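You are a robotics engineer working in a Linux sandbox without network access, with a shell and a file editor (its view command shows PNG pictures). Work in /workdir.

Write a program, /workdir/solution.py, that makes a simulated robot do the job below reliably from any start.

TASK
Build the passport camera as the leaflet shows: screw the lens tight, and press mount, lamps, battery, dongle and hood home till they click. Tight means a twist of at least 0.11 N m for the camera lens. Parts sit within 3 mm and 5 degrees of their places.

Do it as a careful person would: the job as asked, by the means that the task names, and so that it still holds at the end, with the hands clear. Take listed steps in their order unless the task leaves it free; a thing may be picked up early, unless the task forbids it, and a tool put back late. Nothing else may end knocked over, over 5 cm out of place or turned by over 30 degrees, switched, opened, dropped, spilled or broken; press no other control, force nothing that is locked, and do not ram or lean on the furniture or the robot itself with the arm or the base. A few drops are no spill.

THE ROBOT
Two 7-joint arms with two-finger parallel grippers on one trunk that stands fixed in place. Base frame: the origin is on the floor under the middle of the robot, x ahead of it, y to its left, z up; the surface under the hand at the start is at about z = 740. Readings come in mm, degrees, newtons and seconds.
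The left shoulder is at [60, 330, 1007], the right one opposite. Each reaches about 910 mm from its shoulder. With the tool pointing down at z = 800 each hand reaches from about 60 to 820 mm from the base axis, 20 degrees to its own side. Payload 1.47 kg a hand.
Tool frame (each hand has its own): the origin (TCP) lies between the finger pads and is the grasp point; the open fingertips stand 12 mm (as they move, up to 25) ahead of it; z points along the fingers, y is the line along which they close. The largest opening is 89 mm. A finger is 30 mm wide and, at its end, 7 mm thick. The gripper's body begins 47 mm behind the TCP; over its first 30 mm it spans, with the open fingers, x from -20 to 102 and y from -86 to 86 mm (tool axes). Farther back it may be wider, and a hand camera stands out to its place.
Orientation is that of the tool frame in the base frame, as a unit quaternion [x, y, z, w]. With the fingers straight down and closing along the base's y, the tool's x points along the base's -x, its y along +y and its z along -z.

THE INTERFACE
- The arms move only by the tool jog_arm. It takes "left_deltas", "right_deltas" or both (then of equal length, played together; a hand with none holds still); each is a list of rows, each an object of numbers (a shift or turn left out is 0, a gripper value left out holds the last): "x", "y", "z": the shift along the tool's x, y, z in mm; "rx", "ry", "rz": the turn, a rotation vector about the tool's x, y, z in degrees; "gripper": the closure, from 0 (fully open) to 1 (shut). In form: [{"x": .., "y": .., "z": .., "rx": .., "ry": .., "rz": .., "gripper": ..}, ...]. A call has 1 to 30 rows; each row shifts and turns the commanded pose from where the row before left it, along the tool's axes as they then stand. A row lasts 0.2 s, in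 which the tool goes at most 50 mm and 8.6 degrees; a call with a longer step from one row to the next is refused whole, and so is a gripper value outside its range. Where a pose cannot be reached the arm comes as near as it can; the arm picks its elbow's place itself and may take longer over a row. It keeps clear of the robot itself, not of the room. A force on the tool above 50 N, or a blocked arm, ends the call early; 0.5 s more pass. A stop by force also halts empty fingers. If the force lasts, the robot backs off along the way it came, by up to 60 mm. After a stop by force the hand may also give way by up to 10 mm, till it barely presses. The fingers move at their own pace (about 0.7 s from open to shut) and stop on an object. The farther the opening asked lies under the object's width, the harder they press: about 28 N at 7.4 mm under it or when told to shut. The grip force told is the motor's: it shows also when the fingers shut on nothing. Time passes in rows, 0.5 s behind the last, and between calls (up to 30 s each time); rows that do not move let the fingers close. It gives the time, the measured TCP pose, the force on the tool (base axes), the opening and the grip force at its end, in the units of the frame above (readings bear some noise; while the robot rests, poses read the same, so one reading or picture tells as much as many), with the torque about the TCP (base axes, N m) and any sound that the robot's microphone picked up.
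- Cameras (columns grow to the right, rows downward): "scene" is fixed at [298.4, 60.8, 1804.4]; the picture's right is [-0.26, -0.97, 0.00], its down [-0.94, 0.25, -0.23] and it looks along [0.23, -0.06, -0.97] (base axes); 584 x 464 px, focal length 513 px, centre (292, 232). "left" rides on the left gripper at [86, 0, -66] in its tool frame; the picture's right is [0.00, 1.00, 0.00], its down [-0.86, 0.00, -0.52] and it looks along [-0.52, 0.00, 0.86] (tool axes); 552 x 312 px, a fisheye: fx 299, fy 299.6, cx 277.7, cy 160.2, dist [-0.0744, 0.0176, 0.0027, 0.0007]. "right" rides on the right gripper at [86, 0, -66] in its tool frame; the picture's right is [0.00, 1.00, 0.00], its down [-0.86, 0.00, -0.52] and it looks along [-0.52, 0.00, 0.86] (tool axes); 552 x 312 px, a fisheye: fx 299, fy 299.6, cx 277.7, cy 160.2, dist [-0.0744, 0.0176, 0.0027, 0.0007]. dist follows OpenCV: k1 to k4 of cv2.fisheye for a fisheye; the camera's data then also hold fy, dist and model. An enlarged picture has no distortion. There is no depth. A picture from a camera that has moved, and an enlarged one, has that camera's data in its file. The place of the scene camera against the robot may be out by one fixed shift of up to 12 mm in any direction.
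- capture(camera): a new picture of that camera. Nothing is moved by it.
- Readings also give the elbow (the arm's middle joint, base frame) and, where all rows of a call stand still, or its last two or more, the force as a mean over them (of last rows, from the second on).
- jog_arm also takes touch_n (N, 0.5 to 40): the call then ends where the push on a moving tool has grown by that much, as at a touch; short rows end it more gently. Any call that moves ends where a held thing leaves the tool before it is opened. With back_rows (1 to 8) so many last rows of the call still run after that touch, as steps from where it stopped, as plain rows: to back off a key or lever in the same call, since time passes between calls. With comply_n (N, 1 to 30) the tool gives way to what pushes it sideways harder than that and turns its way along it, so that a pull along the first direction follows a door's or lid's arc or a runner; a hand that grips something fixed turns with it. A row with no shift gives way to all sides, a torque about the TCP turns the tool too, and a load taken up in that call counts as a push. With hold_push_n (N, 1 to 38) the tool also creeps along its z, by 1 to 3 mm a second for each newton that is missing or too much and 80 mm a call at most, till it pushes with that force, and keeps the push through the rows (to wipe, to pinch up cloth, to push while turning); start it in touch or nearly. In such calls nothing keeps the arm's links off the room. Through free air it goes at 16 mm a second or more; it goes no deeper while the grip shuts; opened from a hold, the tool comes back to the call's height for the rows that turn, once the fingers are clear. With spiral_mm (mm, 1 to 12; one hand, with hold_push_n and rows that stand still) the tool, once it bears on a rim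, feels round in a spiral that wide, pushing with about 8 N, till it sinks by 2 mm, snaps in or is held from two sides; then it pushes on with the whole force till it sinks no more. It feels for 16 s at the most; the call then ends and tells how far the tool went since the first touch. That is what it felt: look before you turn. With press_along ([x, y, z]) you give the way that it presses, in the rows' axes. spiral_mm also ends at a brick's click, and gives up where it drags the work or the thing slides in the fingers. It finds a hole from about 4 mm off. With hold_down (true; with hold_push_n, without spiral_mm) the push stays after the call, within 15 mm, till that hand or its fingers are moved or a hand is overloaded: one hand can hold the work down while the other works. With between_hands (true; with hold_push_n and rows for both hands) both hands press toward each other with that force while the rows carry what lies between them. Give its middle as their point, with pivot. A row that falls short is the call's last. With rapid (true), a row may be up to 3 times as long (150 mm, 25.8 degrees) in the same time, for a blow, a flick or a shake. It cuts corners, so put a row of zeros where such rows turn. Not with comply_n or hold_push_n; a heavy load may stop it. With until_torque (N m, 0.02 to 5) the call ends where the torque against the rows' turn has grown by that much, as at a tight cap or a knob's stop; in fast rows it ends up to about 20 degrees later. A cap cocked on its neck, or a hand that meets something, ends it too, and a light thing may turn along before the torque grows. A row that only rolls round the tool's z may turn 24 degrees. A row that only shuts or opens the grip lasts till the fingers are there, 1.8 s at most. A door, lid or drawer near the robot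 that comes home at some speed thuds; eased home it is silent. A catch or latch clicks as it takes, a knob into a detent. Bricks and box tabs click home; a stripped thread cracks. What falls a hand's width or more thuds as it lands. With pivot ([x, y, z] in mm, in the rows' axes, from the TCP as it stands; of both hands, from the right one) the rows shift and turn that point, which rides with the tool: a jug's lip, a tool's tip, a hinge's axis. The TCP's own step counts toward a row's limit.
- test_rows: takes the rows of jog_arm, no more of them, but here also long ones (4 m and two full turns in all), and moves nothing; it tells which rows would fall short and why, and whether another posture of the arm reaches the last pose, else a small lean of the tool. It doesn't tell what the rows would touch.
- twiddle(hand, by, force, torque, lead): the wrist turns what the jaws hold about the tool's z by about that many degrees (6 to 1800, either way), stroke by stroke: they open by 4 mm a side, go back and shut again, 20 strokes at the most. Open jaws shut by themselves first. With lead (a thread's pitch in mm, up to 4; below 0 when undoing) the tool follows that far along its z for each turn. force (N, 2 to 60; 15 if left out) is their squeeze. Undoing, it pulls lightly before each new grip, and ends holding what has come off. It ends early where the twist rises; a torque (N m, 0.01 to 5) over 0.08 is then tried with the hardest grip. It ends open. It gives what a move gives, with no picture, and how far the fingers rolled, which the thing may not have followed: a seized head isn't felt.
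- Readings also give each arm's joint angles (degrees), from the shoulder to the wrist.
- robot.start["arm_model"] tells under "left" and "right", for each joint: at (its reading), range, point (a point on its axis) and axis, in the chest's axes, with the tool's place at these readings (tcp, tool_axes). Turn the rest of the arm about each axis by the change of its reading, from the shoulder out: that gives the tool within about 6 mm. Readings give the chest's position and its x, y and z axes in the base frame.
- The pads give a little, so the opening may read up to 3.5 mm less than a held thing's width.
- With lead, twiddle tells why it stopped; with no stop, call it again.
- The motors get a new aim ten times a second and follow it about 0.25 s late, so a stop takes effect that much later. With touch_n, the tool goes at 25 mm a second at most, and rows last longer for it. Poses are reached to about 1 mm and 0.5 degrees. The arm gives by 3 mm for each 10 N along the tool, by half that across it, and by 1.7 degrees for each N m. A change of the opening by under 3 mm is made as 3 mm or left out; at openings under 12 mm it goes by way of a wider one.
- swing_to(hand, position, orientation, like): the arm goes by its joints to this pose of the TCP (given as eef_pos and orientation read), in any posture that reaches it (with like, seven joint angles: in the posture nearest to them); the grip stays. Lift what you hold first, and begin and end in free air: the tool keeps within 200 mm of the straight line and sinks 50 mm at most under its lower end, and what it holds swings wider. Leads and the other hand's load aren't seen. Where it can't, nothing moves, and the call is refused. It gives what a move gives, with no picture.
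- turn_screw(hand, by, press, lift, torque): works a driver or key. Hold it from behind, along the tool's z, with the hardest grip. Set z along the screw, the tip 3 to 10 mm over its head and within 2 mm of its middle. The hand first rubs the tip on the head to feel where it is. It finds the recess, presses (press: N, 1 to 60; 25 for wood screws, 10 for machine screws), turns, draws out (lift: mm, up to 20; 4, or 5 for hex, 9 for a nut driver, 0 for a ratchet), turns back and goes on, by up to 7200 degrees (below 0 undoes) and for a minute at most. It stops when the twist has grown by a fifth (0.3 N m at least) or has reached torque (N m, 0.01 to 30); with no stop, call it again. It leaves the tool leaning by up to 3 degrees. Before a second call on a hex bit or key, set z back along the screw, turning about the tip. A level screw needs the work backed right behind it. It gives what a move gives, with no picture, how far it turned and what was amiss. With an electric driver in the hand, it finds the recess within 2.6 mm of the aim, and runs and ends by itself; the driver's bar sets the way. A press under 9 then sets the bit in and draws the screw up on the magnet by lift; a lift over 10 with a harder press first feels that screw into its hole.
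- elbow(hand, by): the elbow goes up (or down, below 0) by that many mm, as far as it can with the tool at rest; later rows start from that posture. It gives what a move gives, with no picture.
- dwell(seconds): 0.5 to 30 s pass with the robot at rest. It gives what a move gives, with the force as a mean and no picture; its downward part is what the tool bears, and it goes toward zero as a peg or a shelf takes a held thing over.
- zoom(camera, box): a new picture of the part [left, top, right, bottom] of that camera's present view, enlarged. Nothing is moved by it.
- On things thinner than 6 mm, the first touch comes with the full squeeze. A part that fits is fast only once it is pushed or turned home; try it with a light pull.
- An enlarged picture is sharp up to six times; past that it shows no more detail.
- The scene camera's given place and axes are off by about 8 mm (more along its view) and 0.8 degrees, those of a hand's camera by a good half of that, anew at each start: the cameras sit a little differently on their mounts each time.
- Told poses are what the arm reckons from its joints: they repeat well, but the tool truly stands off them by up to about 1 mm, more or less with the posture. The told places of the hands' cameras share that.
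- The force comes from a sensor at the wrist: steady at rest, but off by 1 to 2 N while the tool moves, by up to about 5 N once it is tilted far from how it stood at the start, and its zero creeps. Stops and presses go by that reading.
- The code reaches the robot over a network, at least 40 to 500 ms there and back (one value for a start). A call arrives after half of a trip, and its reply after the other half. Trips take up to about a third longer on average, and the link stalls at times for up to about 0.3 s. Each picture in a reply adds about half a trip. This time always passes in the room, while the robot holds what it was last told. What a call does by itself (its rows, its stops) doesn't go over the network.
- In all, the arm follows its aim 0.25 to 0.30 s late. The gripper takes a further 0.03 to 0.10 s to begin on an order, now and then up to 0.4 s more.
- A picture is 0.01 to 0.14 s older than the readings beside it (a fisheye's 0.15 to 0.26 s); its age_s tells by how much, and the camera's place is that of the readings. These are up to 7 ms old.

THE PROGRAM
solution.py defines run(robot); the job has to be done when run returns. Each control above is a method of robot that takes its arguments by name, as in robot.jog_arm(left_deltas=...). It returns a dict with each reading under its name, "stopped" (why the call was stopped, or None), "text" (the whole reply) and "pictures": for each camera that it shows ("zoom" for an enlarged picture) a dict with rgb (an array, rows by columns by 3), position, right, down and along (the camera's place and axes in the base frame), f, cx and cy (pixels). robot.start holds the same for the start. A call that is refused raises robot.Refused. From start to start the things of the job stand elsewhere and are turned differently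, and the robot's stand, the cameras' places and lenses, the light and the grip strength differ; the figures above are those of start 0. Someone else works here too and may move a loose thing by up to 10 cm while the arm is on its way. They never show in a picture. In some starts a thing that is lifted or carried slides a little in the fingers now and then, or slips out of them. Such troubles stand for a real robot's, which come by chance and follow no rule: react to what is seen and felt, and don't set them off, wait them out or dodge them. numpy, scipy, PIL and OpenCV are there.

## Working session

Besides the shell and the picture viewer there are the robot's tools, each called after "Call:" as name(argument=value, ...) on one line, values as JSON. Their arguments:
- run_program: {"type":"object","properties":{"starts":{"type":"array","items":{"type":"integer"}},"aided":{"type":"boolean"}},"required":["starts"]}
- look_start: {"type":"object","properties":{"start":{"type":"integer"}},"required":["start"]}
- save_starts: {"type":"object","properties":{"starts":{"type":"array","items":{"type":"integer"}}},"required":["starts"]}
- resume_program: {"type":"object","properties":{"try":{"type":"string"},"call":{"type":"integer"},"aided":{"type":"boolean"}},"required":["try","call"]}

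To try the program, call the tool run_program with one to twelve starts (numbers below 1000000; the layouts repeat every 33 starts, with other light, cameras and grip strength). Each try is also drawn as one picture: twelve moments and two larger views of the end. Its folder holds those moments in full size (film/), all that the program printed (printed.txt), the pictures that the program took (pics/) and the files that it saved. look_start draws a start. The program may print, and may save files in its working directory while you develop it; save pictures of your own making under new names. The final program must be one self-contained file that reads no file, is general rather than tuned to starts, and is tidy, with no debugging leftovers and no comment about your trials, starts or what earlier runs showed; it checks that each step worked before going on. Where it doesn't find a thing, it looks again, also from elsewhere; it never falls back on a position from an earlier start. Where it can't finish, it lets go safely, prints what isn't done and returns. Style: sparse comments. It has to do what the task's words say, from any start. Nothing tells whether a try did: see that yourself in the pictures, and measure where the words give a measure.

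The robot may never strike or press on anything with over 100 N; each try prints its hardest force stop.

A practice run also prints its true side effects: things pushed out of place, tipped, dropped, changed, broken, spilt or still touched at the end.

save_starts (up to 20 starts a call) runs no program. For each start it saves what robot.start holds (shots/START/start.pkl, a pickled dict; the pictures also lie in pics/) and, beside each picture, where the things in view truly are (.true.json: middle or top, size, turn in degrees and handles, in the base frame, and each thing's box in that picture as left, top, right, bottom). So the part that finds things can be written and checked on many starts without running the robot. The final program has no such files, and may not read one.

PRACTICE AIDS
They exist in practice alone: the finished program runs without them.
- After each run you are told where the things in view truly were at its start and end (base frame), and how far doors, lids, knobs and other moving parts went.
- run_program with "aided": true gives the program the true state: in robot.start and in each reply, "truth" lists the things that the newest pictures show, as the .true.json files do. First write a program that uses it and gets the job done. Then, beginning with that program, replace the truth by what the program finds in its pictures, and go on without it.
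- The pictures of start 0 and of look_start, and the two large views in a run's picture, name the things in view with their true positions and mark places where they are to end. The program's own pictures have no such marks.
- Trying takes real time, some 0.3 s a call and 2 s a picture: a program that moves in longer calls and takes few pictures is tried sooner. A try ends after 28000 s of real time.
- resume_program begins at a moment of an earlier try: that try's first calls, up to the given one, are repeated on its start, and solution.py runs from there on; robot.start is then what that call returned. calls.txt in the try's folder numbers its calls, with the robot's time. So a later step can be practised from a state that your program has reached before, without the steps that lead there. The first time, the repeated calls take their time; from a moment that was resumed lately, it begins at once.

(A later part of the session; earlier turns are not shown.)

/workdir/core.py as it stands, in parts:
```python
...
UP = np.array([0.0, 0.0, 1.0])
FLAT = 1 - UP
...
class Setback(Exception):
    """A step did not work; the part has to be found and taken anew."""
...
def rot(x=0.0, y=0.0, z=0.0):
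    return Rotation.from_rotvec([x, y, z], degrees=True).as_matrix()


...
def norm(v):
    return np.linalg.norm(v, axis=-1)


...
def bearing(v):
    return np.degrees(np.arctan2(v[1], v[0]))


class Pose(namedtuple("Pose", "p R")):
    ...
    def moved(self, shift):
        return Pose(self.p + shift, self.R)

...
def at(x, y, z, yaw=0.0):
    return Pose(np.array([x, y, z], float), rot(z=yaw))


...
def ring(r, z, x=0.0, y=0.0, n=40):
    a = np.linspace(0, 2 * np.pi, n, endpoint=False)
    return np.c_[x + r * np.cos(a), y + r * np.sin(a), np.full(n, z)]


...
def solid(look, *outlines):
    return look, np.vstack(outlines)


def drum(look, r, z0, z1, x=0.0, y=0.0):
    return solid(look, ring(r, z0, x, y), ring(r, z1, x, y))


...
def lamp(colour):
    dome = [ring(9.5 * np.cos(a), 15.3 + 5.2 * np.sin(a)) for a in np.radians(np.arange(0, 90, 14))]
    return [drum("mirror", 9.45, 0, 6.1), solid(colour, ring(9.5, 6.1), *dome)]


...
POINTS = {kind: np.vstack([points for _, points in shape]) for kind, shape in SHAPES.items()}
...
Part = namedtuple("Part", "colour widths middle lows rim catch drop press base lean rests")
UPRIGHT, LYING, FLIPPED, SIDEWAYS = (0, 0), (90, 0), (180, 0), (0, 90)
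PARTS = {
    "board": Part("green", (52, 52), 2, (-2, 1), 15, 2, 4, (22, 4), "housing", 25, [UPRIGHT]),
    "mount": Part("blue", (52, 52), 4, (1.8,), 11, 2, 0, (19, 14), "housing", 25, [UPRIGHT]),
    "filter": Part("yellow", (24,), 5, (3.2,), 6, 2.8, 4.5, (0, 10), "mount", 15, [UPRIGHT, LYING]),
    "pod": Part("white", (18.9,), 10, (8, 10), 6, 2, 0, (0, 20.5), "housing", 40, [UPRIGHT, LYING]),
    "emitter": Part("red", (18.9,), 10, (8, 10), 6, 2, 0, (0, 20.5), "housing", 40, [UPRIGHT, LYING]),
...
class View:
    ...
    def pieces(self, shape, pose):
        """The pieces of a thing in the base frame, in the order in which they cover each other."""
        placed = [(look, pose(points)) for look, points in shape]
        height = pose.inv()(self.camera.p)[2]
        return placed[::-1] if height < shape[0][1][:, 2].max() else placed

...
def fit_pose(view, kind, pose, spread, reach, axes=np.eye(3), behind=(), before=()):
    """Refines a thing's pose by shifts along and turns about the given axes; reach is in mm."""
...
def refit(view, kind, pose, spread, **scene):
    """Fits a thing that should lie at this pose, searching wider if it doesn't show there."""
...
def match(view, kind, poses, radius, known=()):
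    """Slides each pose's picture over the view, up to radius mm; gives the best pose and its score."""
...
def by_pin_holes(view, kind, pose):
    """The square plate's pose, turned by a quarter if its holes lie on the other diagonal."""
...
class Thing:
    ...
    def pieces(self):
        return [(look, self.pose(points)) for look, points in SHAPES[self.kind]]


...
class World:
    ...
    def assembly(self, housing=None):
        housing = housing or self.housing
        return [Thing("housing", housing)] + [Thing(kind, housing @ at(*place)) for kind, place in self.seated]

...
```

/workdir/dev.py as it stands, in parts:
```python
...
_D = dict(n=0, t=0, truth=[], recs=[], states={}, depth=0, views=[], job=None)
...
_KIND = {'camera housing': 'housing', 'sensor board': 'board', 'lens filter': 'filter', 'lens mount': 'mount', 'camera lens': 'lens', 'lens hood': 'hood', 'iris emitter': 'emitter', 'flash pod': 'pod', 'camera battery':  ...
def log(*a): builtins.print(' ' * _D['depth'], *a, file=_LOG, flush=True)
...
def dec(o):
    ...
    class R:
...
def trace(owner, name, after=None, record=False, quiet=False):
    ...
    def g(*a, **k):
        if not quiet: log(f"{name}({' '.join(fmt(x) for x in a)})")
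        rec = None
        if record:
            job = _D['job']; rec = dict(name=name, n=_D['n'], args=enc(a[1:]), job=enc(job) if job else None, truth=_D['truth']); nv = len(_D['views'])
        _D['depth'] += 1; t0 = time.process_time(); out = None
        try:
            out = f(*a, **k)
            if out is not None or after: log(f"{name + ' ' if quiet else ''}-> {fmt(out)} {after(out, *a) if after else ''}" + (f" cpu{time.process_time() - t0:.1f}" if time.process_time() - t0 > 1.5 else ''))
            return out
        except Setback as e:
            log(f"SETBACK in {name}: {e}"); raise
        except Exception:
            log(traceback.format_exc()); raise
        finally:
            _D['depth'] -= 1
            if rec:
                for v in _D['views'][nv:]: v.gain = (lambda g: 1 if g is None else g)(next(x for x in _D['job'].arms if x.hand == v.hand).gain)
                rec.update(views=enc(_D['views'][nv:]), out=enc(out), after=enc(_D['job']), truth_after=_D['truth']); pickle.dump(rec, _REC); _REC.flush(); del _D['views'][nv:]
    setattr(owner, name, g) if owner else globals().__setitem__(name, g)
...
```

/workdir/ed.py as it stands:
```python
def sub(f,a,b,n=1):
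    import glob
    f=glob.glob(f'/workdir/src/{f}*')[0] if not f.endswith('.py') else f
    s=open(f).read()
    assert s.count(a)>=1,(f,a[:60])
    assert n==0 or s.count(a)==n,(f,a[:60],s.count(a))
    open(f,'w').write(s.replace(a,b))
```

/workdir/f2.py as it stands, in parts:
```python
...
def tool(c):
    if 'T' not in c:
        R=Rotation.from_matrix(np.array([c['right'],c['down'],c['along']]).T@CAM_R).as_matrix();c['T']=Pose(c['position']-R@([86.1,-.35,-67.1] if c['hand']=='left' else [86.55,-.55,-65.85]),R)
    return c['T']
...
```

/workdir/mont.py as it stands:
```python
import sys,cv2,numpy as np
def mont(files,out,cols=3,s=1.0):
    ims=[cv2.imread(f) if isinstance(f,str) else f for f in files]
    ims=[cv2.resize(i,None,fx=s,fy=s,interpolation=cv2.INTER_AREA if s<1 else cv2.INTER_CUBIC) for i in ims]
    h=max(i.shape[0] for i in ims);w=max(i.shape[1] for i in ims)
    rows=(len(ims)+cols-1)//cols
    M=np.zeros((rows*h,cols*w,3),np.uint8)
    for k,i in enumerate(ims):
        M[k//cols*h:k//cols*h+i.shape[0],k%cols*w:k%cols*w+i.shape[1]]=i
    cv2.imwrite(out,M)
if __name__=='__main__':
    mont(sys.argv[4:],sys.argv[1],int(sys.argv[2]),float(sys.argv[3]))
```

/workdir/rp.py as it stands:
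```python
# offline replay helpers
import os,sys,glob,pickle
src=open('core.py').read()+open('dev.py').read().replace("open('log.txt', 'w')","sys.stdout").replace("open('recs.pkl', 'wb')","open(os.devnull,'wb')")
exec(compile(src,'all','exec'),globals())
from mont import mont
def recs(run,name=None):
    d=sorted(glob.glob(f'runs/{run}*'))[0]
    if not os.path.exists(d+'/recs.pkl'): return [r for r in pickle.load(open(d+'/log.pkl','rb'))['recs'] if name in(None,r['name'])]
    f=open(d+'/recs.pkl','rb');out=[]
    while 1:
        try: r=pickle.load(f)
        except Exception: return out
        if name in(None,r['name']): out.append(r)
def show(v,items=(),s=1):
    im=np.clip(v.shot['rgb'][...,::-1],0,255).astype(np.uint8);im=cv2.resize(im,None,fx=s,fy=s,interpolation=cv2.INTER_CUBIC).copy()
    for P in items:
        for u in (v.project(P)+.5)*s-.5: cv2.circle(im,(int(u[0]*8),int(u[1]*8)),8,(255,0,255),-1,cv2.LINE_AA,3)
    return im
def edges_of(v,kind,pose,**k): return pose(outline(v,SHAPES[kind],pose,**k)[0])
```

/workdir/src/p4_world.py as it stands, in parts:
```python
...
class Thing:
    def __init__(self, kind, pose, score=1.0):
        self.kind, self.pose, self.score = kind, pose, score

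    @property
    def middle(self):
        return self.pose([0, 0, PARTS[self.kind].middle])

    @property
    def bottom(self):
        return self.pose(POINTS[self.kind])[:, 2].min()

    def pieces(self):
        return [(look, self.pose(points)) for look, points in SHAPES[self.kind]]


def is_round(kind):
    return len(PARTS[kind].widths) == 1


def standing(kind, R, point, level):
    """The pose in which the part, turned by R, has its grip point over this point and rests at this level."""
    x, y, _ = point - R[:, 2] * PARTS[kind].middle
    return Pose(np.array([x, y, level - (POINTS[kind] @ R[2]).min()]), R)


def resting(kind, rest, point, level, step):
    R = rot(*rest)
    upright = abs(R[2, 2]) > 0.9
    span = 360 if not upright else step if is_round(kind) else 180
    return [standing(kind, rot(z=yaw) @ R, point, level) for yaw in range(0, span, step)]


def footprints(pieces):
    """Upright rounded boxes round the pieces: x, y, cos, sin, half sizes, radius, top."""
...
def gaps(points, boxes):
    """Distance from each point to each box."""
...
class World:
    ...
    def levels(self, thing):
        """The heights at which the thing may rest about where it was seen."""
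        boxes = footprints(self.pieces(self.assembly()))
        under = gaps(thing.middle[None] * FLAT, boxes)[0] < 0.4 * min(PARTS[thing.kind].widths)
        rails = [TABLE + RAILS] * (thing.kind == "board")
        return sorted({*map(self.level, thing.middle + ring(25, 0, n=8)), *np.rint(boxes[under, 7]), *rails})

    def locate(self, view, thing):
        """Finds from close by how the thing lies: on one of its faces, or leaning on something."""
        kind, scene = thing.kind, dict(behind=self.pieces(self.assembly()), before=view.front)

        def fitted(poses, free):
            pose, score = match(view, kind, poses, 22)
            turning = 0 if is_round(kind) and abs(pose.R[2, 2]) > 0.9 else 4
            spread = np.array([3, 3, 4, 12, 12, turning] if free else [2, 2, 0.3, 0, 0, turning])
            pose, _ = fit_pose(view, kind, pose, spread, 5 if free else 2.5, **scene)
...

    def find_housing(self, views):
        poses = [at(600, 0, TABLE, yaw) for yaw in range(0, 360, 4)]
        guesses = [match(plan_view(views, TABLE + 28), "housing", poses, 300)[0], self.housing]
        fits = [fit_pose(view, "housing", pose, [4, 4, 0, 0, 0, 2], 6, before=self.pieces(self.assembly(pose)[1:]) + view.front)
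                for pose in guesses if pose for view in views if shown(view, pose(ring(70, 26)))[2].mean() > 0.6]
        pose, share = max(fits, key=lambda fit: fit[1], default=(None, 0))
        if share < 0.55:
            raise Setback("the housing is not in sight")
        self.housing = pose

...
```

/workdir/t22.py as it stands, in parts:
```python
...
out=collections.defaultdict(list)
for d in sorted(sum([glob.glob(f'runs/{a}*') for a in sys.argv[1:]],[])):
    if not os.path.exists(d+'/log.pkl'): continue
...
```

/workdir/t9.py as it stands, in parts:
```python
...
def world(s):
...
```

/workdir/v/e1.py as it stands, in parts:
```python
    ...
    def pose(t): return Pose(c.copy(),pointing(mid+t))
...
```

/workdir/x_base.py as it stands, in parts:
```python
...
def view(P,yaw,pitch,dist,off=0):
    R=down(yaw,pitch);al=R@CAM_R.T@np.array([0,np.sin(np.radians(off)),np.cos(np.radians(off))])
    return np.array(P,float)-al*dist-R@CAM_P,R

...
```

View /workdir/pics/m.png

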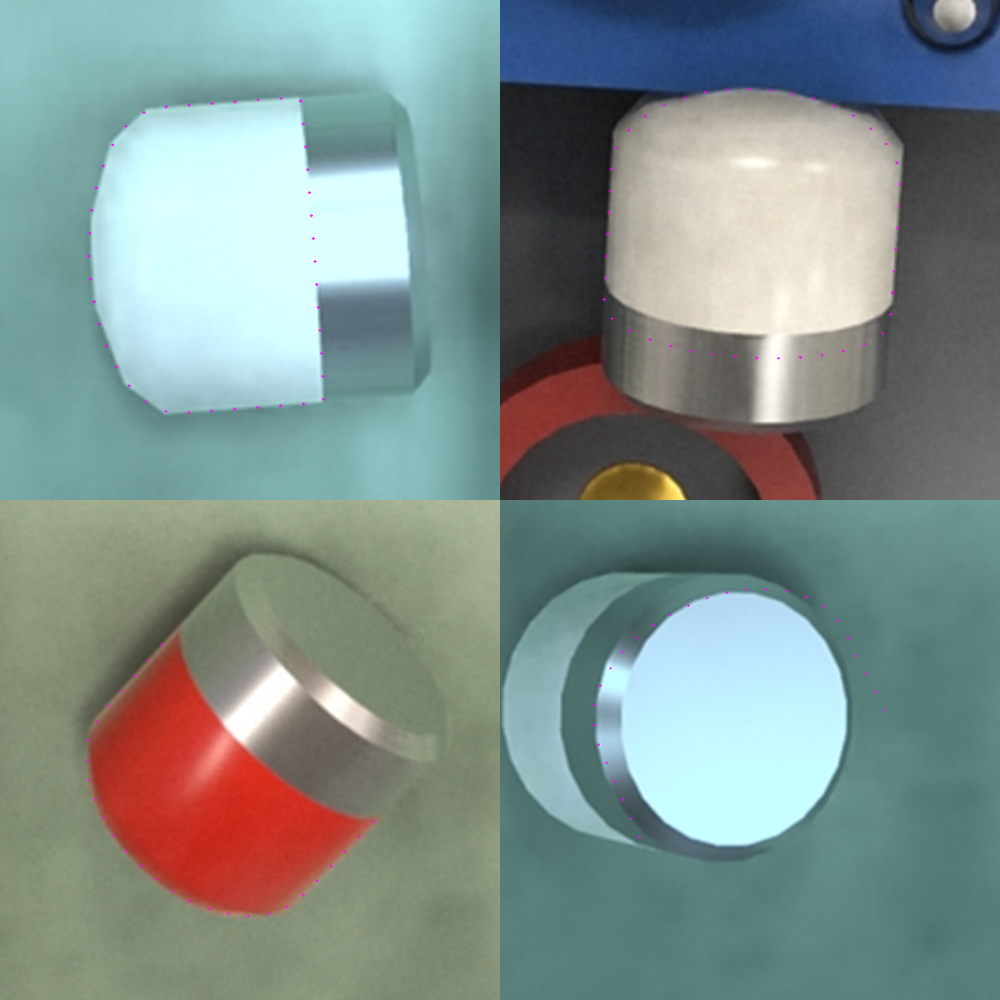

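```bash
cd /workdir && cat > t25.py <<'E'
exec(open('rp.py').read())
import collections,re
_D['live']=False
P=builtins.print
W=collections.defaultdict(list);S=collections.defaultdict(list);Q=collections.defaultdict(list)
for d in sorted(sum([glob.glob(f'runs/{a}*') for a in sys.argv[1:]],[])):
    if not os.path.exists(d+'/log.pkl'): continue
    try: rs=recs(d[5:])
    except Exception as e: continue
    for r in rs:
        if r['name']=='sight':
            job=dec(r['job']);arm=dec(r['args'][0]);view=dec(r['views'][0]);kind=arm.held.kind;world=job.world
            w=min(PARTS[kind].widths,key=lambda w:abs(w-arm.width));W[kind].append(arm.width-w)
            spread=[2,0.4,1,0.3,0.2 if kind=="dongle" else 2,0.3]
            held,share=refit(view,kind,view.tool@arm.held.pose,spread,axes=view.tool.R,behind=world.pieces(world.assembly())+view.front)
            S[kind].append((round(share,2),d[5:].replace('start',''),r['n']))
        if r['name']=='press' and r['views']:
            job=dec(r['after']);kind,place=r['args'][:2];view=dec(r['views'][0]);world=job.world
            others=[t for t in world.assembly()]
            seat=world.housing@at(*place)
            others=[t for t in others if norm(t.pose.p-seat.p)>1e-6 or t.kind!=kind]
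            p,share=fit_pose(view,kind,seat.moved(PARTS[kind].catch*UP),[1,1,2,2,2,0.5],3,behind=world.pieces(others),before=view.front)
            Q[kind].append((round(share,2),d[5:].replace('start',''),r['n']))
for k in W:
    P(k,len(W[k]),'width',np.round(sorted(W[k])[:3],1),np.round(sorted(W[k])[-3:],1),'\n  sight',*sorted(S[k])[:4],'\n  press',len(Q[k]),*sorted(Q[k])[:4])
E
python t25.py 018 019 020 022 | sed "s/np.float64//g; s/[(']//g"
```

```text
board 23 width [-0.2 -0.1 -0.1] [0.1 0.1 0.2] 
  sight 0.6), 018_11, 41) 0.62), 019_11, 39) 0.63), 019_4, 39) 0.67), 018_4, 41) 
  press 15 0.72), 022_16, 98) 0.77), 020_15, 50) 0.78), 020_14, 47) 0.78), 022_12, 73)
mount 23 width [-0.2 -0.1 -0.1] [0.1 0.2 0.3] 
  sight 0.19), 019_10, 155) 0.88), 018_7, 60) 0.89), 022_0, 135) 0.9), 020_12, 61) 
  press 7 0.91), 020_14, 70) 0.92), 020_15, 74) 0.92), 020_17, 75) 0.94), 019_10, 167)
filter 22 width [-0.5 -0.5 -0.4] [0.1 0.2 0.2] 
  sight 0.66), 019_11, 79) 0.66), 019_8, 103) 0.66), 020_15, 117) 0.66), 020_18, 78) 
  press 15 0.0, 020_12, 85) 0.0, 020_16, 85) 0.0, 022_12, 164) 0.0, 022_16, 254)
emitter 38 width [-0.5 -0.4 -0.2] [0. 0. 0.] 
  sight 0.44), 018_9, 156) 0.45), 022_12, 298) 0.55), 018_10, 105) 0.55), 018_10, 284) 
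  press 6 0.0, 019_10, 380) 0.0, 019_4, 120) 0.0, 019_4, 260) 0.0, 019_8, 139)
pod 125 width [-0.5 -0.4 -0.2] [0.  0.  2.7] 
  sight 0.26), 018_9, 240) 0.26), 020_14, 235) 0.26), 020_15, 213) 0.26), 020_16, 229) 
  press 26 0.0, 019_11, 112) 0.0, 019_11, 334) 0.0, 019_4, 199) 0.0, 019_8, 167)
battery 70 width [-0.2 -0.2 -0.2] [0.1 0.1 0.1] 
  sight 0.74), 018_9, 425) 0.76), 018_7, 287) 0.76), 018_9, 415) 0.77), 018_7, 416) 
  press 9 0.43), 020_12, 246) 0.49), 019_11, 364) 0.49), 020_14, 328) 0.64), 020_15, 310)
dongle 25 width [0.1 0.1 0.1] [0.7 0.7 0.7] 
  sight 0.28), 019_10, 427) 0.38), 019_8, 343) 0.46), 018_5, 340) 0.46), 018_8, 359) 
  press 7 0.0, 020_14, 368) 0.0, 020_17, 371) 0.0, 020_18, 288) 0.88), 019_4, 322)
lens 15 width [-0.4 -0.4 -0.4] [0.  0.1 0.2] 
  sight 0.69), 019_4, 339) 0.7), 020_17, 401) 0.7), 020_19, 403) 0.72), 018_8, 377) 
  press 23 0.35), 020_17, 447) 0.78), 019_8, 395) 0.79), 020_12, 390) 0.79), 020_17, 420)
hood 14 width [-0.9 -0.9 -0.5] [0.4 0.4 0.5] 
  sight 0.82), 020_16, 414) 0.83), 019_11, 467) 0.83), 020_14, 435) 0.85), 018_5, 407) 
  press 10 0.94), 020_17, 470) 0.96), 019_11, 477) 0.98), 020_12, 571) 0.98), 020_15, 406)
```

```bash
cd /workdir && sed -n 640,700p runs/022_start16/log.txt | grep -v "capture\|fit housing\|g89" | cut -c1-250; echo; sed -n 250,280p runs/022_start16/log.txt | grep -v "capture\|fit housing\|g89" | cut -c1-250;  echo; sed -n 443,456p runs/022_start16/log.txt | grep -v "capture\|fit housing\|g89" | cut -c1-250; grep -c swing_to runs/022*/log.txt
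```

```text
  -> None housing <637.2,-89.4,740.0 yaw-90.0 z1.000> loose don(559,-334):0.83 hoo(776,239):0.81 len(433,262):0.77 emi(534,-438):0.63 emi(741,-488):0.55 bat(435,-179):0.47 pod(630,-404):0.81 pod(518,-102):0.70 pod(746,-251):0.65 pod(613,-542):0.53 po
 ==== INSTALL pod [-72.  42.  26.] after call 320
 take( pod<785.0,-157.6,749.5 yaw-60.0 z0.000> (-72.43 42.43 26))
   choose -> (None True) 
  #321 654s R jog_arm 16r g40 => <774.2,-162.6,842.9 y0 p38> w40.5 F[-0.1, 0.7, 0.5] J[ -8  46  25  89 -69  22  64] 
  examine( R pod<785.0,-157.6,749.5 yaw-60.0 z0.000>)
   #322 654s R zoom  box=(220 173 338 291) =>  
   -> None pod<772.7,-165.7,740.0 yaw0.0 z1.000>TRUE [772.0, -165.0, 750.0] yaw167.0 tilt0 z[740.0, 761.0]
   choose -> (Plan(9.4 r <762.1,-165.7,775.4 y0 p52> w18.9 o33 -> <400.0,-40.0,740.0 yaw30.0 z1.000>) False)  cpu1.9
  #323 658s R jog_arm 6r g33 => <762.7,-165.7,825.2 y0 p52> w33.3 F[-0.4, 1.1, 0.5] J[   1   44   12   91 -117   14  117] 
  examine( R pod<772.7,-165.7,740.0 yaw0.0 z1.000>)
   #324 658s R zoom  box=(215 187 344 312) =>  
   -> None pod<773.0,-165.3,740.0 yaw-0.0 z1.000>TRUE [772.0, -165.0, 750.0] yaw167.0 tilt0 z[740.0, 761.0]
   choose -> (Plan(9.4 r <762.4,-165.3,775.4 y0 p52> w18.9 o33 -> <400.0,-40.0,740.0 yaw30.0 z1.000>) False)  cpu2.0
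  #325 661s R jog_arm 2r g33 => <762.7,-165.7,825.2 y0 p52> w33.3 F[-0.6, 1.2, 0.1] J[   1   44   12   91 -117   14  117] 
  #326 664s R jog_arm 14r touch_n=5 => <763.4,-165.6,775.7 y0 p52> w33.3 F[-0.4, 1.2, 0.3] J[   0   50   15   88 -126   18  124] 
  #327 666s R jog_arm 1r g11 => <763.3,-165.6,775.6 y-0 p52> w18.9 F[-0.3, 0.9, 0.7] J[   0   50   14   88 -125   18  124] 
  -> (Plan(9.4 r <762.4,-165.3,775.4 y0 p52> w18.9 o33 -> <400.0,-40.0,740.0 yaw30.0 z1.000>) False)  cpu4.2
 set_down( R <400.0,-40.0,740.0 yaw30.0 z1.000>)
  #328 671s R jog_arm 20r => <519.9,-279.1,999.5 y-0 p52> w18.9 F[-0.4, 1.1, 0.5] J[-13 -20   7 147 -97  -6  95] 
  #329 swing_to  position=(520.00 -280.00 1000.00) REFUSED
  SETBACK in set_down: swing_to was refused: it found no way there; nothing moved
 PRINT Looking again: swing_to was refused: it found no way there; nothing moved
 empty_hands()
  put_aside( R)
   set_down( R <400.0,-320.0,740.0 yaw0.2 z1.000>)
    #330 674s R jog_arm 15r => <390.4,-319.9,805.4 y-0 p52> w18.9 F[-0.7, 1.0, 0.5] J[  58  -40  -83  174 -165   37  123] 
    #331 676s R jog_arm 6r touch_n=5 => <391.3,-319.8,785.2 y-0 p52> w18.9 F[-0.4, 0.8, 0.4] J[  67  -39  -92  173 -170   41  128] 
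    #332 678s R jog_arm 10r touch_n=4.00 => <391.2,-319.7,776.8 y-0 p52> w18.9 F[-0.5, 1.2, 1.4] J[  71  -38  -96  173 -172   43  129] 8 : TOUCH
    #333 680s R jog_arm 1r g33 => <391.2,-319.8,776.8 y-0 p52> w32.4 F[-0.5, 1.1, 0.5] J[  71  -38  -96  173 -172   43  129] 
    #334 681s R jog_arm 5r => <390.9,-319.7,811.8 y-0 p52> w32.7 F[-0.5, 1.2, 0.3] J[  56  -41  -81  174 -163   35  121] 
 prepare()
 survey()
  park( L)
   #342 697s L jog_arm 24r => <329.7,529.8,959.0 y30 p0> w88.8 F[-0.7, 0.8, 0.3] 
  #343 700s R jog_arm 15r => <520.2,-279.4,1000.0 y0 p52> w32.7 F[-0.5, 1.1, 0.4] J[-21 -20  14 146 -99  -9  98] 
  #344 704s R swing_to  position=(520.00 -280.00 1000.00) => <520.0,-279.3,1000.3 y0 p0> w32.7 F[0.1, 0.2, 0.1] J[  6  -2   0 114   0  68   6] 

  -> None housing <636.2,-89.9,740.0 yaw-89.9 z1.000> loose don(558,-331):0.79 hoo(775,239):0.75 emi(533,-437):0.58 fil(678,205):0.56 len(433,260):0.55 bat(470,-193):0.48 emi(740,-493):0.43 pod(743,-252):0.82 mou(686,49):0.31 pod(518,-103):0.72 pod(7
 ==== INSTALL mount [-30.   0.  30.] after call 131
 take( mount<685.6,48.7,740.0 yaw90.0 z1.000> (-30.00 0.00 30))
   choose -> (Plan(6.3 l <685.6,48.5,765.9 y-90 p7> w52 o66 -> <636.1,-59.9,770.0 yaw90.1 z1.000>) True) 
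  park( R)
   #132 250s R jog_arm 15r => <519.8,-279.8,1000.1 y-0 p36> w88.5 F[0.1, 0.4, 0.2] 
   #133 252s R swing_to  position=(520.00 -280.00 1000.00) => <520.1,-279.6,1000.2 y-0 p-0> w88.5 F[0.2, 0.1, -0.4] J[  4  -2   2 114   0  68   6] 
   #134 256s R jog_arm 16r => <329.9,-530.0,960.2 y-30 p-0> w88.5 F[0.2, 0.2, -0.5] 
  !! MOVED lens mount [681.0, 56.0, 759.0] yaw166.0 -> [733.0, 122.0, 747.0] yaw177.0 tilt0
  #135 262s L jog_arm 27r g66 => <685.8,49.4,815.8 y-90 p7> w65.7 F[-0.3, 0.3, 0.3] 
  examine( L mount<685.6,48.7,740.0 yaw90.0 z1.000>)
   #136 262s L zoom  box=(185 69 380 264) =>  
   -> None mount<729.7,97.4,782.4 yaw90.1 z0.744>TRUE [733.0, 122.0, 747.0] yaw177.0 tilt0 z[740.0, 754.0]
   choose -> (None True) 
   choose -> (Plan(12.5 r <729.6,86.3,801.0 y90 p52> w52 o59 -> <636.1,-59.9,770.0 yaw90.1 z1.000>) True) 
  park( L)
   #137 269s L jog_arm 27r => <330.2,529.9,959.7 y30 p-0> w65.7 F[-0.2, 0.2, 0.3] 
  #138 276s R jog_arm 29r g59 => <729.7,86.5,850.8 y90 p52> w58.5 F[-0.6, 0.9, -0.7] 
  examine( R mount<729.7,97.4,782.4 yaw90.1 z0.744>)
   #139 276s R zoom  box=(185 160 374 312) =>  
   SETBACK in examine: the mount is not where it was
  SETBACK in take: the mount is not where it was
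 PRINT Looking again: the mount is not where it was
 empty_hands()
  #140 278s R jog_arm 5r => <729.7,86.6,876.1 y90 p52> w58.5 F[-0.2, 0.7, -0.7] 
 prepare()

  -> None housing <636.7,-89.8,740.0 yaw-90.2 z1.000> loose don(558,-332):0.91 hoo(775,239):0.82 emi(535,-437):0.65 emi(736,-492):0.58 bat(430,265):0.54 fil(447,-175):0.42 pod(743,-196):0.87 pod(743,-250):0.86 pod(519,-104):0.73 pod(629,-405):0.68 po
 ==== INSTALL filter [-30.   0.  38.] after call 220
 take( filter<447.1,-179.7,752.0 yaw180.0 z0.000> (-30.00 0.00 38))
   choose -> (None True) 
  #221 452s R jog_arm 19r g40 => <446.2,-174.6,840.4 y15 p0> w39.9 F[0.3, 0.2, -0.2] 
  examine( R filter<447.1,-179.7,752.0 yaw180.0 z0.000>)
   #222 452s R zoom  box=(210 78 350 218) =>  
   SETBACK in examine: the filter is not where it was
  SETBACK in take: the filter is not where it was
 PRINT Looking again: the filter is not where it was
 empty_hands()
  #223 454s R jog_arm 5r => <446.9,-174.6,866.2 y15 p0> w39.9 F[0.0, 0.0, -0.6] 
runs/022_start0/log.txt:4
runs/022_start12/log.txt:5
runs/022_start13/log.txt:3
runs/022_start16/log.txt:8
```

```bash
cd /workdir && cp -r src v/src_022 && cat > e5.py <<'E'
from ed import sub
import re
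sub('p2','''    return [drum("mirror", 9.45, 0, 6.1), solid(colour, ring(9.5, 6.1), *dome)]''',
'''    return [solid("steel", ring(8.5, 0)), drum("mirror", 9.45, 0.9, 6.1), solid(colour, ring(9.5, 6.1), *dome)]''')
sub('p2','''UPRIGHT, LYING, FLIPPED, SIDEWAYS = (0, 0), (90, 0), (180, 0), (0, 90)''','''UPRIGHT, LYING, FLIPPED, SIDEWAYS, ON_BEVEL = (0, 0), (90, 0), (180, 0), (0, 90), (142, 0)''')
sub('p2','''"housing", 40, [UPRIGHT, LYING]),''','''"housing", 40, [UPRIGHT, LYING, ON_BEVEL]),''',2)
s=open('src/p4_world.py').read()
a=s.index('    def locate(self'); b=s.index('    def find_housing')
s=s[:a]+'''    def rated(self, view, kind, poses, slide, free=False):
        """The best of these poses, fitted to the picture; flat on its face unless it is left free to lean."""
        scene = dict(behind=self.pieces(self.assembly()), before=view.front)
        pose, score = match(view, kind, poses, slide)
        turning = 0 if is_round(kind) and abs(pose.R[2, 2]) > 0.99 else 4
        spread = np.array([3, 3, 4, 12, 12, turning] if free else [2, 2, 0.3, 0, 0, turning])
        pose, _ = fit_pose(view, kind, pose, spread, 5 if free else 2.5, **scene)
        pose = by_pin_holes(view, kind, pose) if kind in ("board", "mount") else pose
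        pose, share = fit_pose(view, kind, pose, 0.6 * spread, 1.5, **scene)
        thing = Thing(kind, pose)
        thing.score = share + min(score, 0.5) - 0.1 * thing.toppled - 0.12 * thing.leaning
        return thing

    def guesses(self, view, thing):
        """The ways in which the thing may lie, by one picture from close by; the best first."""
        kind, found = thing.kind, []
        for rest in PARTS[kind].rests:
            if not any(guess.plain for guess in found):
                found += [self.rated(view, kind, resting(kind, rest, thing.middle, level, 8), 22) for level in self.levels(thing)]
        found.sort(key=lambda guess: -guess.score)
        if not found[0].plain:
            tilts = [rot(*axis) for angle in (20, 40) for axis in ring(angle, 0, n=8)]
            seeds = [[found[0].pose]] + [[standing(kind, R @ t.pose.R, t.middle, t.bottom) for R in tilts] for t in found[:4]]
            found += [guess for guess in (self.rated(view, kind, poses, 22, True) for poses in seeds) if guess.leaning]
        return sorted(found, key=lambda guess: -guess.score)[:6]

    def settle(self, thing, views, guesses):
        """Gives the thing the guessed pose that agrees best with all the pictures."""
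        scores = [np.mean([self.rated(view, thing.kind, [guess.pose], 3).score for view in views]) for guess in guesses]
        if max(scores) < 0.6:
            raise Setback(f"the {thing.kind} is not where it was")
        thing.pose = guesses[np.argmax(scores)].pose
        spots = self.clutter[:, :3] * FLAT
        self.clutter = self.clutter[gaps(spots, footprints(thing.pieces())).min(1) > 9]

'''+s[b:]
s=s.replace('''    def pieces(self):
        return [(look, self.pose(points))''','''    @property
    def toppled(self):
        return abs(self.pose.R[2, 2] - rot(*PARTS[self.kind].rests[0])[2, 2]) > 0.7

    @property
    def leaning(self):
        """Whether it rests on none of its faces."""
        up = self.pose.R[2]
        if is_round(self.kind):
            return all(abs(np.degrees(np.arccos(np.clip(up[2], -1, 1))) - tilt) > 4.5 for tilt, _ in PARTS[self.kind].rests)
        return np.abs(up).max() < np.cos(np.radians(4.5))

    @property
    def plain(self):
        """Whether it was seen so clearly that no second look is needed."""
        return self.score > 1.15 and not (self.toppled or self.leaning)

    def pieces(self):
        return [(look, self.pose(points))''')
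open('src/p4_world.py','w').write(s)
E
python e5.py && ./build.sh dev.py && cat > t22.py <<'E'
exec(open('rp.py').read())
import collections,time
_D['live']=False
P_=builtins.print
out=collections.defaultdict(list)
def desc(t,tr):
    P=t.pose(POINTS[t.kind]);e=(P.max(0)+P.min(0))/2-tr['centre']
    return f"[{t.score:.2f} t{np.degrees(np.arccos(np.clip(t.pose.R[2,2],-1,1))):.0f} b{bearing(t.pose.R[:,2]):.0f} e{norm(e):.1f}]"
for d in sorted(sum([glob.glob(f'runs/{a}*') for a in sys.argv[1:]],[])):
    if not os.path.exists(d+'/log.pkl'): continue
    for r in recs(d[5:],'examine'):
        job=dec(r['job']);th=dec(r['args'][1]);view=dec(r['views'][0]);world=job.world;kind=th.kind
        t0=time.process_time()
        c=[x for x in r['truth_after'] if _KIND.get(x['name'])==kind]
        if not c: continue
        tr=min(c,key=lambda x:norm(x['centre']-th.middle))
        g=world.guesses(view,th)
        P=g[0].pose(POINTS[kind]);e=(P.max(0)+P.min(0))/2-tr['centre']
        tilt=np.degrees(np.arccos(np.clip(g[0].pose.R[2,2],-1,1)))
        out[kind].append((g[0].score,g[0].plain,time.process_time()-t0))
        if norm(e)>2.6 or abs(tilt-tr['tilt'])>2 or not g[0].plain: P_(d[5:].replace('start',''),r['n'],kind,'true',tr['tilt'],'PLAIN'*int(g[0].plain),*[desc(t,tr) for t in g[:3]])
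for k,v in out.items():
    v=np.array(v);P_(k,len(v),np.percentile(v[:,0],[0,10,50]).round(2).tolist(),v[:,1].mean().round(2),v[:,2].max().round(1))
E
(python t22.py 022 > v/o1.txt &  python t22.py 019 020 > v/o2.txt; wait); cat v/o1.txt v/o2.txt
```

```text
022_0 34 board true 0  [1.15 t0 b-169 e0.8] [0.72 t0 b-59 e11.3] [0.63 t10 b8 e3.2]
022_0 59 board true 0  [0.78 t0 b171 e0.8] [0.27 t43 b99 e34.5] [0.24 t16 b91 e9.3]
022_0 220 pod true 90  [1.38 t90 b-71 e1.1] [0.80 t0 b87 e0.7] [0.76 t78 b-66 e1.6]
022_0 241 pod true 90  [0.86 t0 b-78 e1.0] [0.84 t142 b158 e2.9] [0.81 t90 b6 e1.9]
022_0 318 pod true 90  [1.04 t142 b166 e9.7] [0.97 t142 b158 e2.5] [0.88 t42 b-44 e2.7]
022_0 341 pod true 90  [0.97 t142 b166 e3.3] [0.86 t40 b-51 e2.9] [0.78 t0 b-51 e1.7]
022_0 368 pod true 90  [0.97 t0 b-28 e1.6] [0.95 t142 b-154 e4.0] [0.92 t18 b-93 e4.8]
022_0 370 pod true 90  [0.98 t100 b87 e0.9] [0.90 t22 b-87 e3.6] [0.90 t90 b86 e0.5]
022_0 393 pod true 90  [0.87 t142 b118 e3.8] [0.84 t161 b91 e2.5] [0.83 t45 b47 e3.7]
022_0 415 pod true 90  [0.90 t142 b150 e3.0] [0.83 t90 b-1 e1.9] [0.82 t41 b-45 e2.7]
022_0 438 pod true 90  [0.75 t90 b-2 e2.0] [0.73 t40 b-45 e2.8] [0.73 t0 b-77 e1.1]
022_12 58 board true 0  [1.14 t0 b-142 e0.9] [0.85 t0 b-123 e7.5] [0.71 t8 b-74 e10.6]
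022_12 310 emitter true 142  [1.05 t142 b159 e2.6] [0.96 t134 b162 e2.3] [0.28 t148 b-173 e3.1]
022_12 327 emitter true 142  [1.24 t142 b166 e2.5] [0.96 t133 b163 e2.1] [0.28 t157 b-170 e3.8]
022_12 349 emitter true 142  [1.12 t142 b158 e2.7] [0.98 t135 b162 e2.1] [0.28 t159 b177 e3.8]
022_12 367 emitter true 142  [1.05 t133 b164 e2.4] [1.00 t142 b158 e2.4] [0.28 t159 b177 e3.5]
022_12 385 emitter true 142  [1.12 t142 b159 e2.5] [0.90 t134 b162 e2.0] [0.28 t159 b178 e3.5]
022_12 402 emitter true 142  [1.18 t142 b166 e2.6] [1.04 t135 b164 e2.3] [0.28 t157 b-170 e3.9]
022_12 420 emitter true 142  [1.11 t142 b158 e2.7] [0.88 t134 b161 e2.1] [0.28 t159 b178 e3.7]
022_13 60 board true 10  [1.22 t10 b-73 e2.5] [1.22 t10 b-73 e2.5] [0.94 t0 b-141 e5.6]
022_13 82 board true 18  [1.12 t18 b111 e3.3] [0.74 t6 b157 e11.2] [0.71 t0 b177 e9.0]
022_13 84 board true 18  [1.18 t17 b109 e2.9] [0.90 t17 b89 e10.7] [0.75 t19 b68 e17.2]
022_13 86 board true 18  [1.09 t18 b111 e2.4] [0.82 t12 b95 e12.3] [0.77 t0 b172 e24.0]
022_13 109 board true 18  [1.07 t18 b104 e4.3] [0.64 t13 b76 e12.6] [0.59 t17 b64 e18.2]
022_13 132 board true 19  [1.13 t19 b171 e5.2] [0.86 t15 b176 e15.2] [0.72 t0 b-137 e11.0]
022_13 202 mount true 30  [0.85 t29 b-167 e8.6] [0.33 t29 b-174 e21.4] [0.24 t11 b-165 e23.6]
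022_13 225 mount true 26  [0.72 t25 b-167 e5.5] [0.36 t27 b-176 e23.6] [0.22 t8 b-163 e20.3]
022_13 300 filter true 180  [0.71 t90 b-171 e502.2] [0.63 t112 b-170 e517.2] [0.21 t39 b179 e505.8]
022_13 322 filter true 180 PLAIN [1.41 t0 b16 e0.8]
022_13 403 pod true 0  [0.58 t90 b-163 e82.1] [0.52 t90 b-162 e94.7] [0.46 t142 b-170 e97.2]
022_13 445 pod true 142  [1.40 t142 b141 e1.9] [0.82 t38 b-45 e1.5] [0.81 t90 b-114 e1.7]
022_13 470 pod true 90  [1.07 t151 b147 e2.9] [0.92 t90 b-1 e1.8] [0.87 t38 b-174 e6.3]
022_13 492 pod true 90  [0.80 t0 b-86 e1.8] [0.73 t41 b46 e1.3] [0.70 t90 b-1 e1.5]
022_13 494 pod true 90  [1.30 t90 b94 e0.9] [0.82 t53 b92 e2.3] [0.79 t18 b48 e0.9]
022_13 517 pod true 90  [0.92 t152 b148 e3.0] [0.89 t38 b-177 e7.4] [0.81 t90 b6 e1.5]
022_13 540 pod true 90  [0.82 t0 b-164 e1.9] [0.73 t41 b46 e2.2] [0.73 t90 b6 e1.7]
022_13 542 pod true 90  [1.30 t90 b93 e1.3] [1.15 t142 b110 e3.6] [0.86 t52 b90 e2.6]
022_13 565 pod true 90  [0.80 t0 b55 e1.9] [0.77 t90 b6 e1.5] [0.76 t40 b49 e2.7]
022_13 567 pod true 90  [1.23 t90 b92 e0.6] [1.11 t142 b110 e3.5] [0.90 t0 b-49 e1.9]
022_13 589 pod true 90  [1.30 t90 b92 e0.7] [0.84 t52 b87 e2.2] [0.83 t18 b47 e1.8]
022_16 81 board true 16  [1.06 t17 b-180 e3.4] [1.04 t17 b-180 e3.5] [0.70 t0 b-157 e15.9]
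022_16 83 board true 16  [1.12 t16 b179 e3.8] [1.12 t16 b179 e3.8] [0.76 t21 b176 e7.3]
022_16 135 mount true 0  [0.59 t42 b-91 e47.2] [0.22 t40 b44 e31.7] [-0.56 t0 b71 e57.8]
022_16 138 mount true 0  [0.88 t15 b-85 e3.0] [0.32 t0 b174 e6.8]
022_16 175 filter true 0  [0.84 t90 b126 e449.1] [0.59 t126 b122 e438.4] [0.24 t38 b137 e448.5]
022_16 221 filter true 0  [0.54 t90 b-153 e381.0] [0.49 t108 b-155 e367.9] [0.32 t43 b-134 e386.8]
022_16 266 pod true 0  [1.28 t15 b-168 e2.2] [1.22 t142 b-162 e2.6] [1.20 t162 b178 e1.9]
022_16 294 pod true 0  [1.10 t0 b-14 e0.9] [1.07 t142 b-35 e2.3] [0.95 t69 b154 e3.0]
022_16 427 emitter true 90  [1.07 t90 b141 e2.1] [0.72 t74 b141 e2.5] [0.47 t115 b-53 e7.3]
022_16 450 emitter true 90  [0.93 t90 b142 e1.6] [0.62 t68 b148 e3.1] [0.33 t122 b-37 e7.2]
022_16 472 emitter true 90  [1.01 t90 b150 e1.8] [0.76 t72 b150 e2.5] [0.40 t113 b-52 e8.0]
022_16 496 emitter true 142  [1.07 t142 b149 e2.4] [0.85 t132 b153 e1.8] [0.28 t150 b179 e3.9]
022_16 534 emitter true 142  [1.08 t142 b150 e2.7] [0.51 t132 b152 e1.4] [0.28 t148 b178 e3.1]
022_16 552 emitter true 142  [1.12 t142 b150 e3.4] [0.76 t134 b153 e2.5] [0.28 t148 b178 e3.7]
022_16 570 emitter true 142  [0.90 t142 b150 e1.9] [0.83 t133 b152 e1.5] [0.28 t148 b178 e3.2]
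022_16 588 emitter true 142  [1.07 t142 b150 e2.0] [0.83 t133 b151 e1.5] [0.28 t148 b178 e3.3]
022_16 620 emitter true 142  [0.82 t142 b150 e2.1] [0.80 t134 b154 e2.7] [0.28 t148 b178 e3.3]
022_16 638 emitter true 142  [1.02 t142 b150 e3.1] [0.87 t132 b152 e1.8] [0.28 t148 b177 e3.4]
board 17 [0.78, 1.07, 1.15] 0.35 0.8
mount 14 [0.59, 0.76, 1.45] 0.71 0.4
filter 11 [0.54, 0.71, 1.42] 0.73 0.2
pod 43 [0.58, 0.83, 1.3] 0.49 0.8
emitter 23 [0.82, 0.95, 1.11] 0.26 0.5
019_10 79 mount true 10  [1.12 t10 b-32 e2.7] [1.12 t10 b-32 e2.7] [0.85 t0 b-12 e6.0]
019_10 81 mount true 10  [1.28 t10 b-36 e3.1] [1.27 t10 b-36 e3.0] [0.78 t0 b-115 e6.9]
019_10 102 mount true 10  [1.13 t10 b-38 e1.2] [1.13 t10 b-38 e1.2] [0.82 t0 b8 e6.1]
019_10 122 mount true 10  [1.12 t10 b-38 e2.1] [1.11 t10 b-38 e1.9] [0.85 t0 b-33 e6.1]
019_10 124 mount true 10  [1.14 t10 b-33 e1.8] [1.14 t10 b-33 e1.8] [0.84 t0 b-80 e6.1]
019_10 126 mount true 10  [1.23 t10 b-37 e2.3] [1.01 t10 b-42 e2.5] [0.73 t0 b-106 e7.9]
019_10 148 mount true 10  [1.11 t10 b-38 e2.3] [1.11 t10 b-39 e2.1] [0.76 t0 b15 e6.8]
019_10 150 mount true 10  [1.14 t10 b-38 e2.0] [1.14 t10 b-38 e1.9] [0.82 t0 b-105 e6.2]
019_4 34 board true 0  [1.11 t0 b-126 e0.9] [0.74 t0 b63 e11.7] [0.68 t11 b-0 e9.7]
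019_4 334 lens true 0  [1.15 t0 b-172 e0.9] [0.73 t180 b126 e2.3] [0.72 t116 b-176 e15.1]
019_4 399 hood true 0  [1.13 t0 b163 e1.1] [0.71 t158 b177 e6.4] [0.70 t19 b99 e7.3]
019_8 34 board true 0  [1.14 t0 b176 e2.4] [0.81 t14 b84 e7.0] [0.67 t27 b77 e14.0]
019_8 248 pod true 0  [1.11 t0 b-163 e1.0] [0.92 t175 b-8 e2.5] [0.92 t10 b-8 e3.0]
019_8 338 dongle true 90 PLAIN [1.48 t90 b-166 e2.9]
020_12 444 hood true 0 PLAIN [1.48 t0 b12 e2.9] [1.12 t0 b-144 e10.9] [0.44 t0 b69 e12.2]
020_12 498 hood true 0  [-0.22 t125 b55 e177.0] [-0.25 t90 b62 e153.1] [-0.25 t40 b45 e170.9]
020_12 517 hood true 0  [0.91 t24 b4 e17.8] [0.83 t108 b-108 e2.9] [0.48 t90 b-114 e26.7]
020_12 535 hood true 0  [0.01 t90 b-26 e56.7] [0.00 t42 b139 e51.7] [-0.04 t90 b-41 e45.8]
020_12 606 hood true 0  [-0.22 t125 b125 e194.0] [-0.25 t90 b118 e165.6] [-0.26 t40 b45 e168.1]
020_15 35 board true 0  [1.05 t0 b7 e1.0] [0.73 t22 b89 e8.6] [0.72 t0 b-171 e11.1]
020_16 95 pod true 0  [1.21 t17 b-172 e2.0] [1.21 t162 b-145 e1.7] [1.17 t63 b22 e2.2]
020_16 150 pod true 0  [0.40 t142 b142 e72.8] [0.28 t148 b-156 e65.5] [0.28 t128 b154 e68.4]
020_16 457 hood true 0  [0.24 t130 b30 e95.1] [0.08 t40 b-44 e68.5] [-0.01 t109 b71 e89.5]
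020_16 476 hood true 0  [0.54 t90 b-75 e17.2] [0.54 t90 b-73 e55.8] [0.47 t128 b-67 e66.1]
020_16 496 hood true 0  [-0.02 t90 b-34 e50.3] [-0.07 t98 b-37 e47.8] [-0.12 t43 b-92 e79.2]
020_16 515 hood true 0  [0.60 t90 b39 e32.7] [0.59 t90 b-65 e54.1] [0.53 t90 b-66 e47.4]
020_16 534 hood true 0  [0.29 t34 b-41 e69.6] [0.19 t105 b64 e91.0] [0.18 t129 b30 e95.2]
020_16 553 hood true 0  [0.75 t162 b2 e12.2] [0.52 t136 b-51 e11.6] [0.37 t180 b136 e7.4]
020_17 34 board true 0  [0.96 t0 b167 e1.1] [0.77 t0 b-86 e11.0] [0.65 t17 b-2 e2.3]
020_17 60 mount true 0  [0.86 t0 b-95 e0.4] [0.43 t11 b-170 e9.8]
020_17 322 battery true 0  [1.13 t0 b-174 e1.0] [0.67 t17 b-98 e8.9] [0.24 t180 b-140 e1.0]
020_17 385 lens true 0  [0.97 t0 b-140 e0.6] [0.72 t180 b157 e4.0] [0.66 t17 b40 e7.4]
020_17 396 lens true 0  [0.92 t0 b-154 e0.6] [0.66 t180 b-49 e1.7] [0.56 t18 b180 e8.8]
020_17 455 hood true 0  [1.04 t0 b180 e0.8] [0.72 t159 b-179 e8.5] [0.67 t180 b-57 e4.2]
020_19 34 board true 0  [1.08 t0 b178 e0.7] [0.68 t8 b-95 e10.9] [0.65 t0 b48 e11.9]
board 12 [0.96, 1.05, 1.2] 0.58 0.4
mount 22 [0.86, 1.12, 1.32] 0.59 0.2
filter 13 [1.23, 1.35, 1.42] 1.0 0.1
emitter 38 [1.16, 1.22, 1.46] 1.0 0.1
pod 100 [0.4, 1.32, 1.5] 0.97 0.5
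battery 13 [1.13, 1.3, 1.5] 0.92 0.7
dongle 16 [1.24, 1.32, 1.49] 1.0 0.2
lens 13 [0.92, 1.01, 1.32] 0.77 0.6
hood 27 [-0.22, 0.0, 1.35] 0.56 2.6
```

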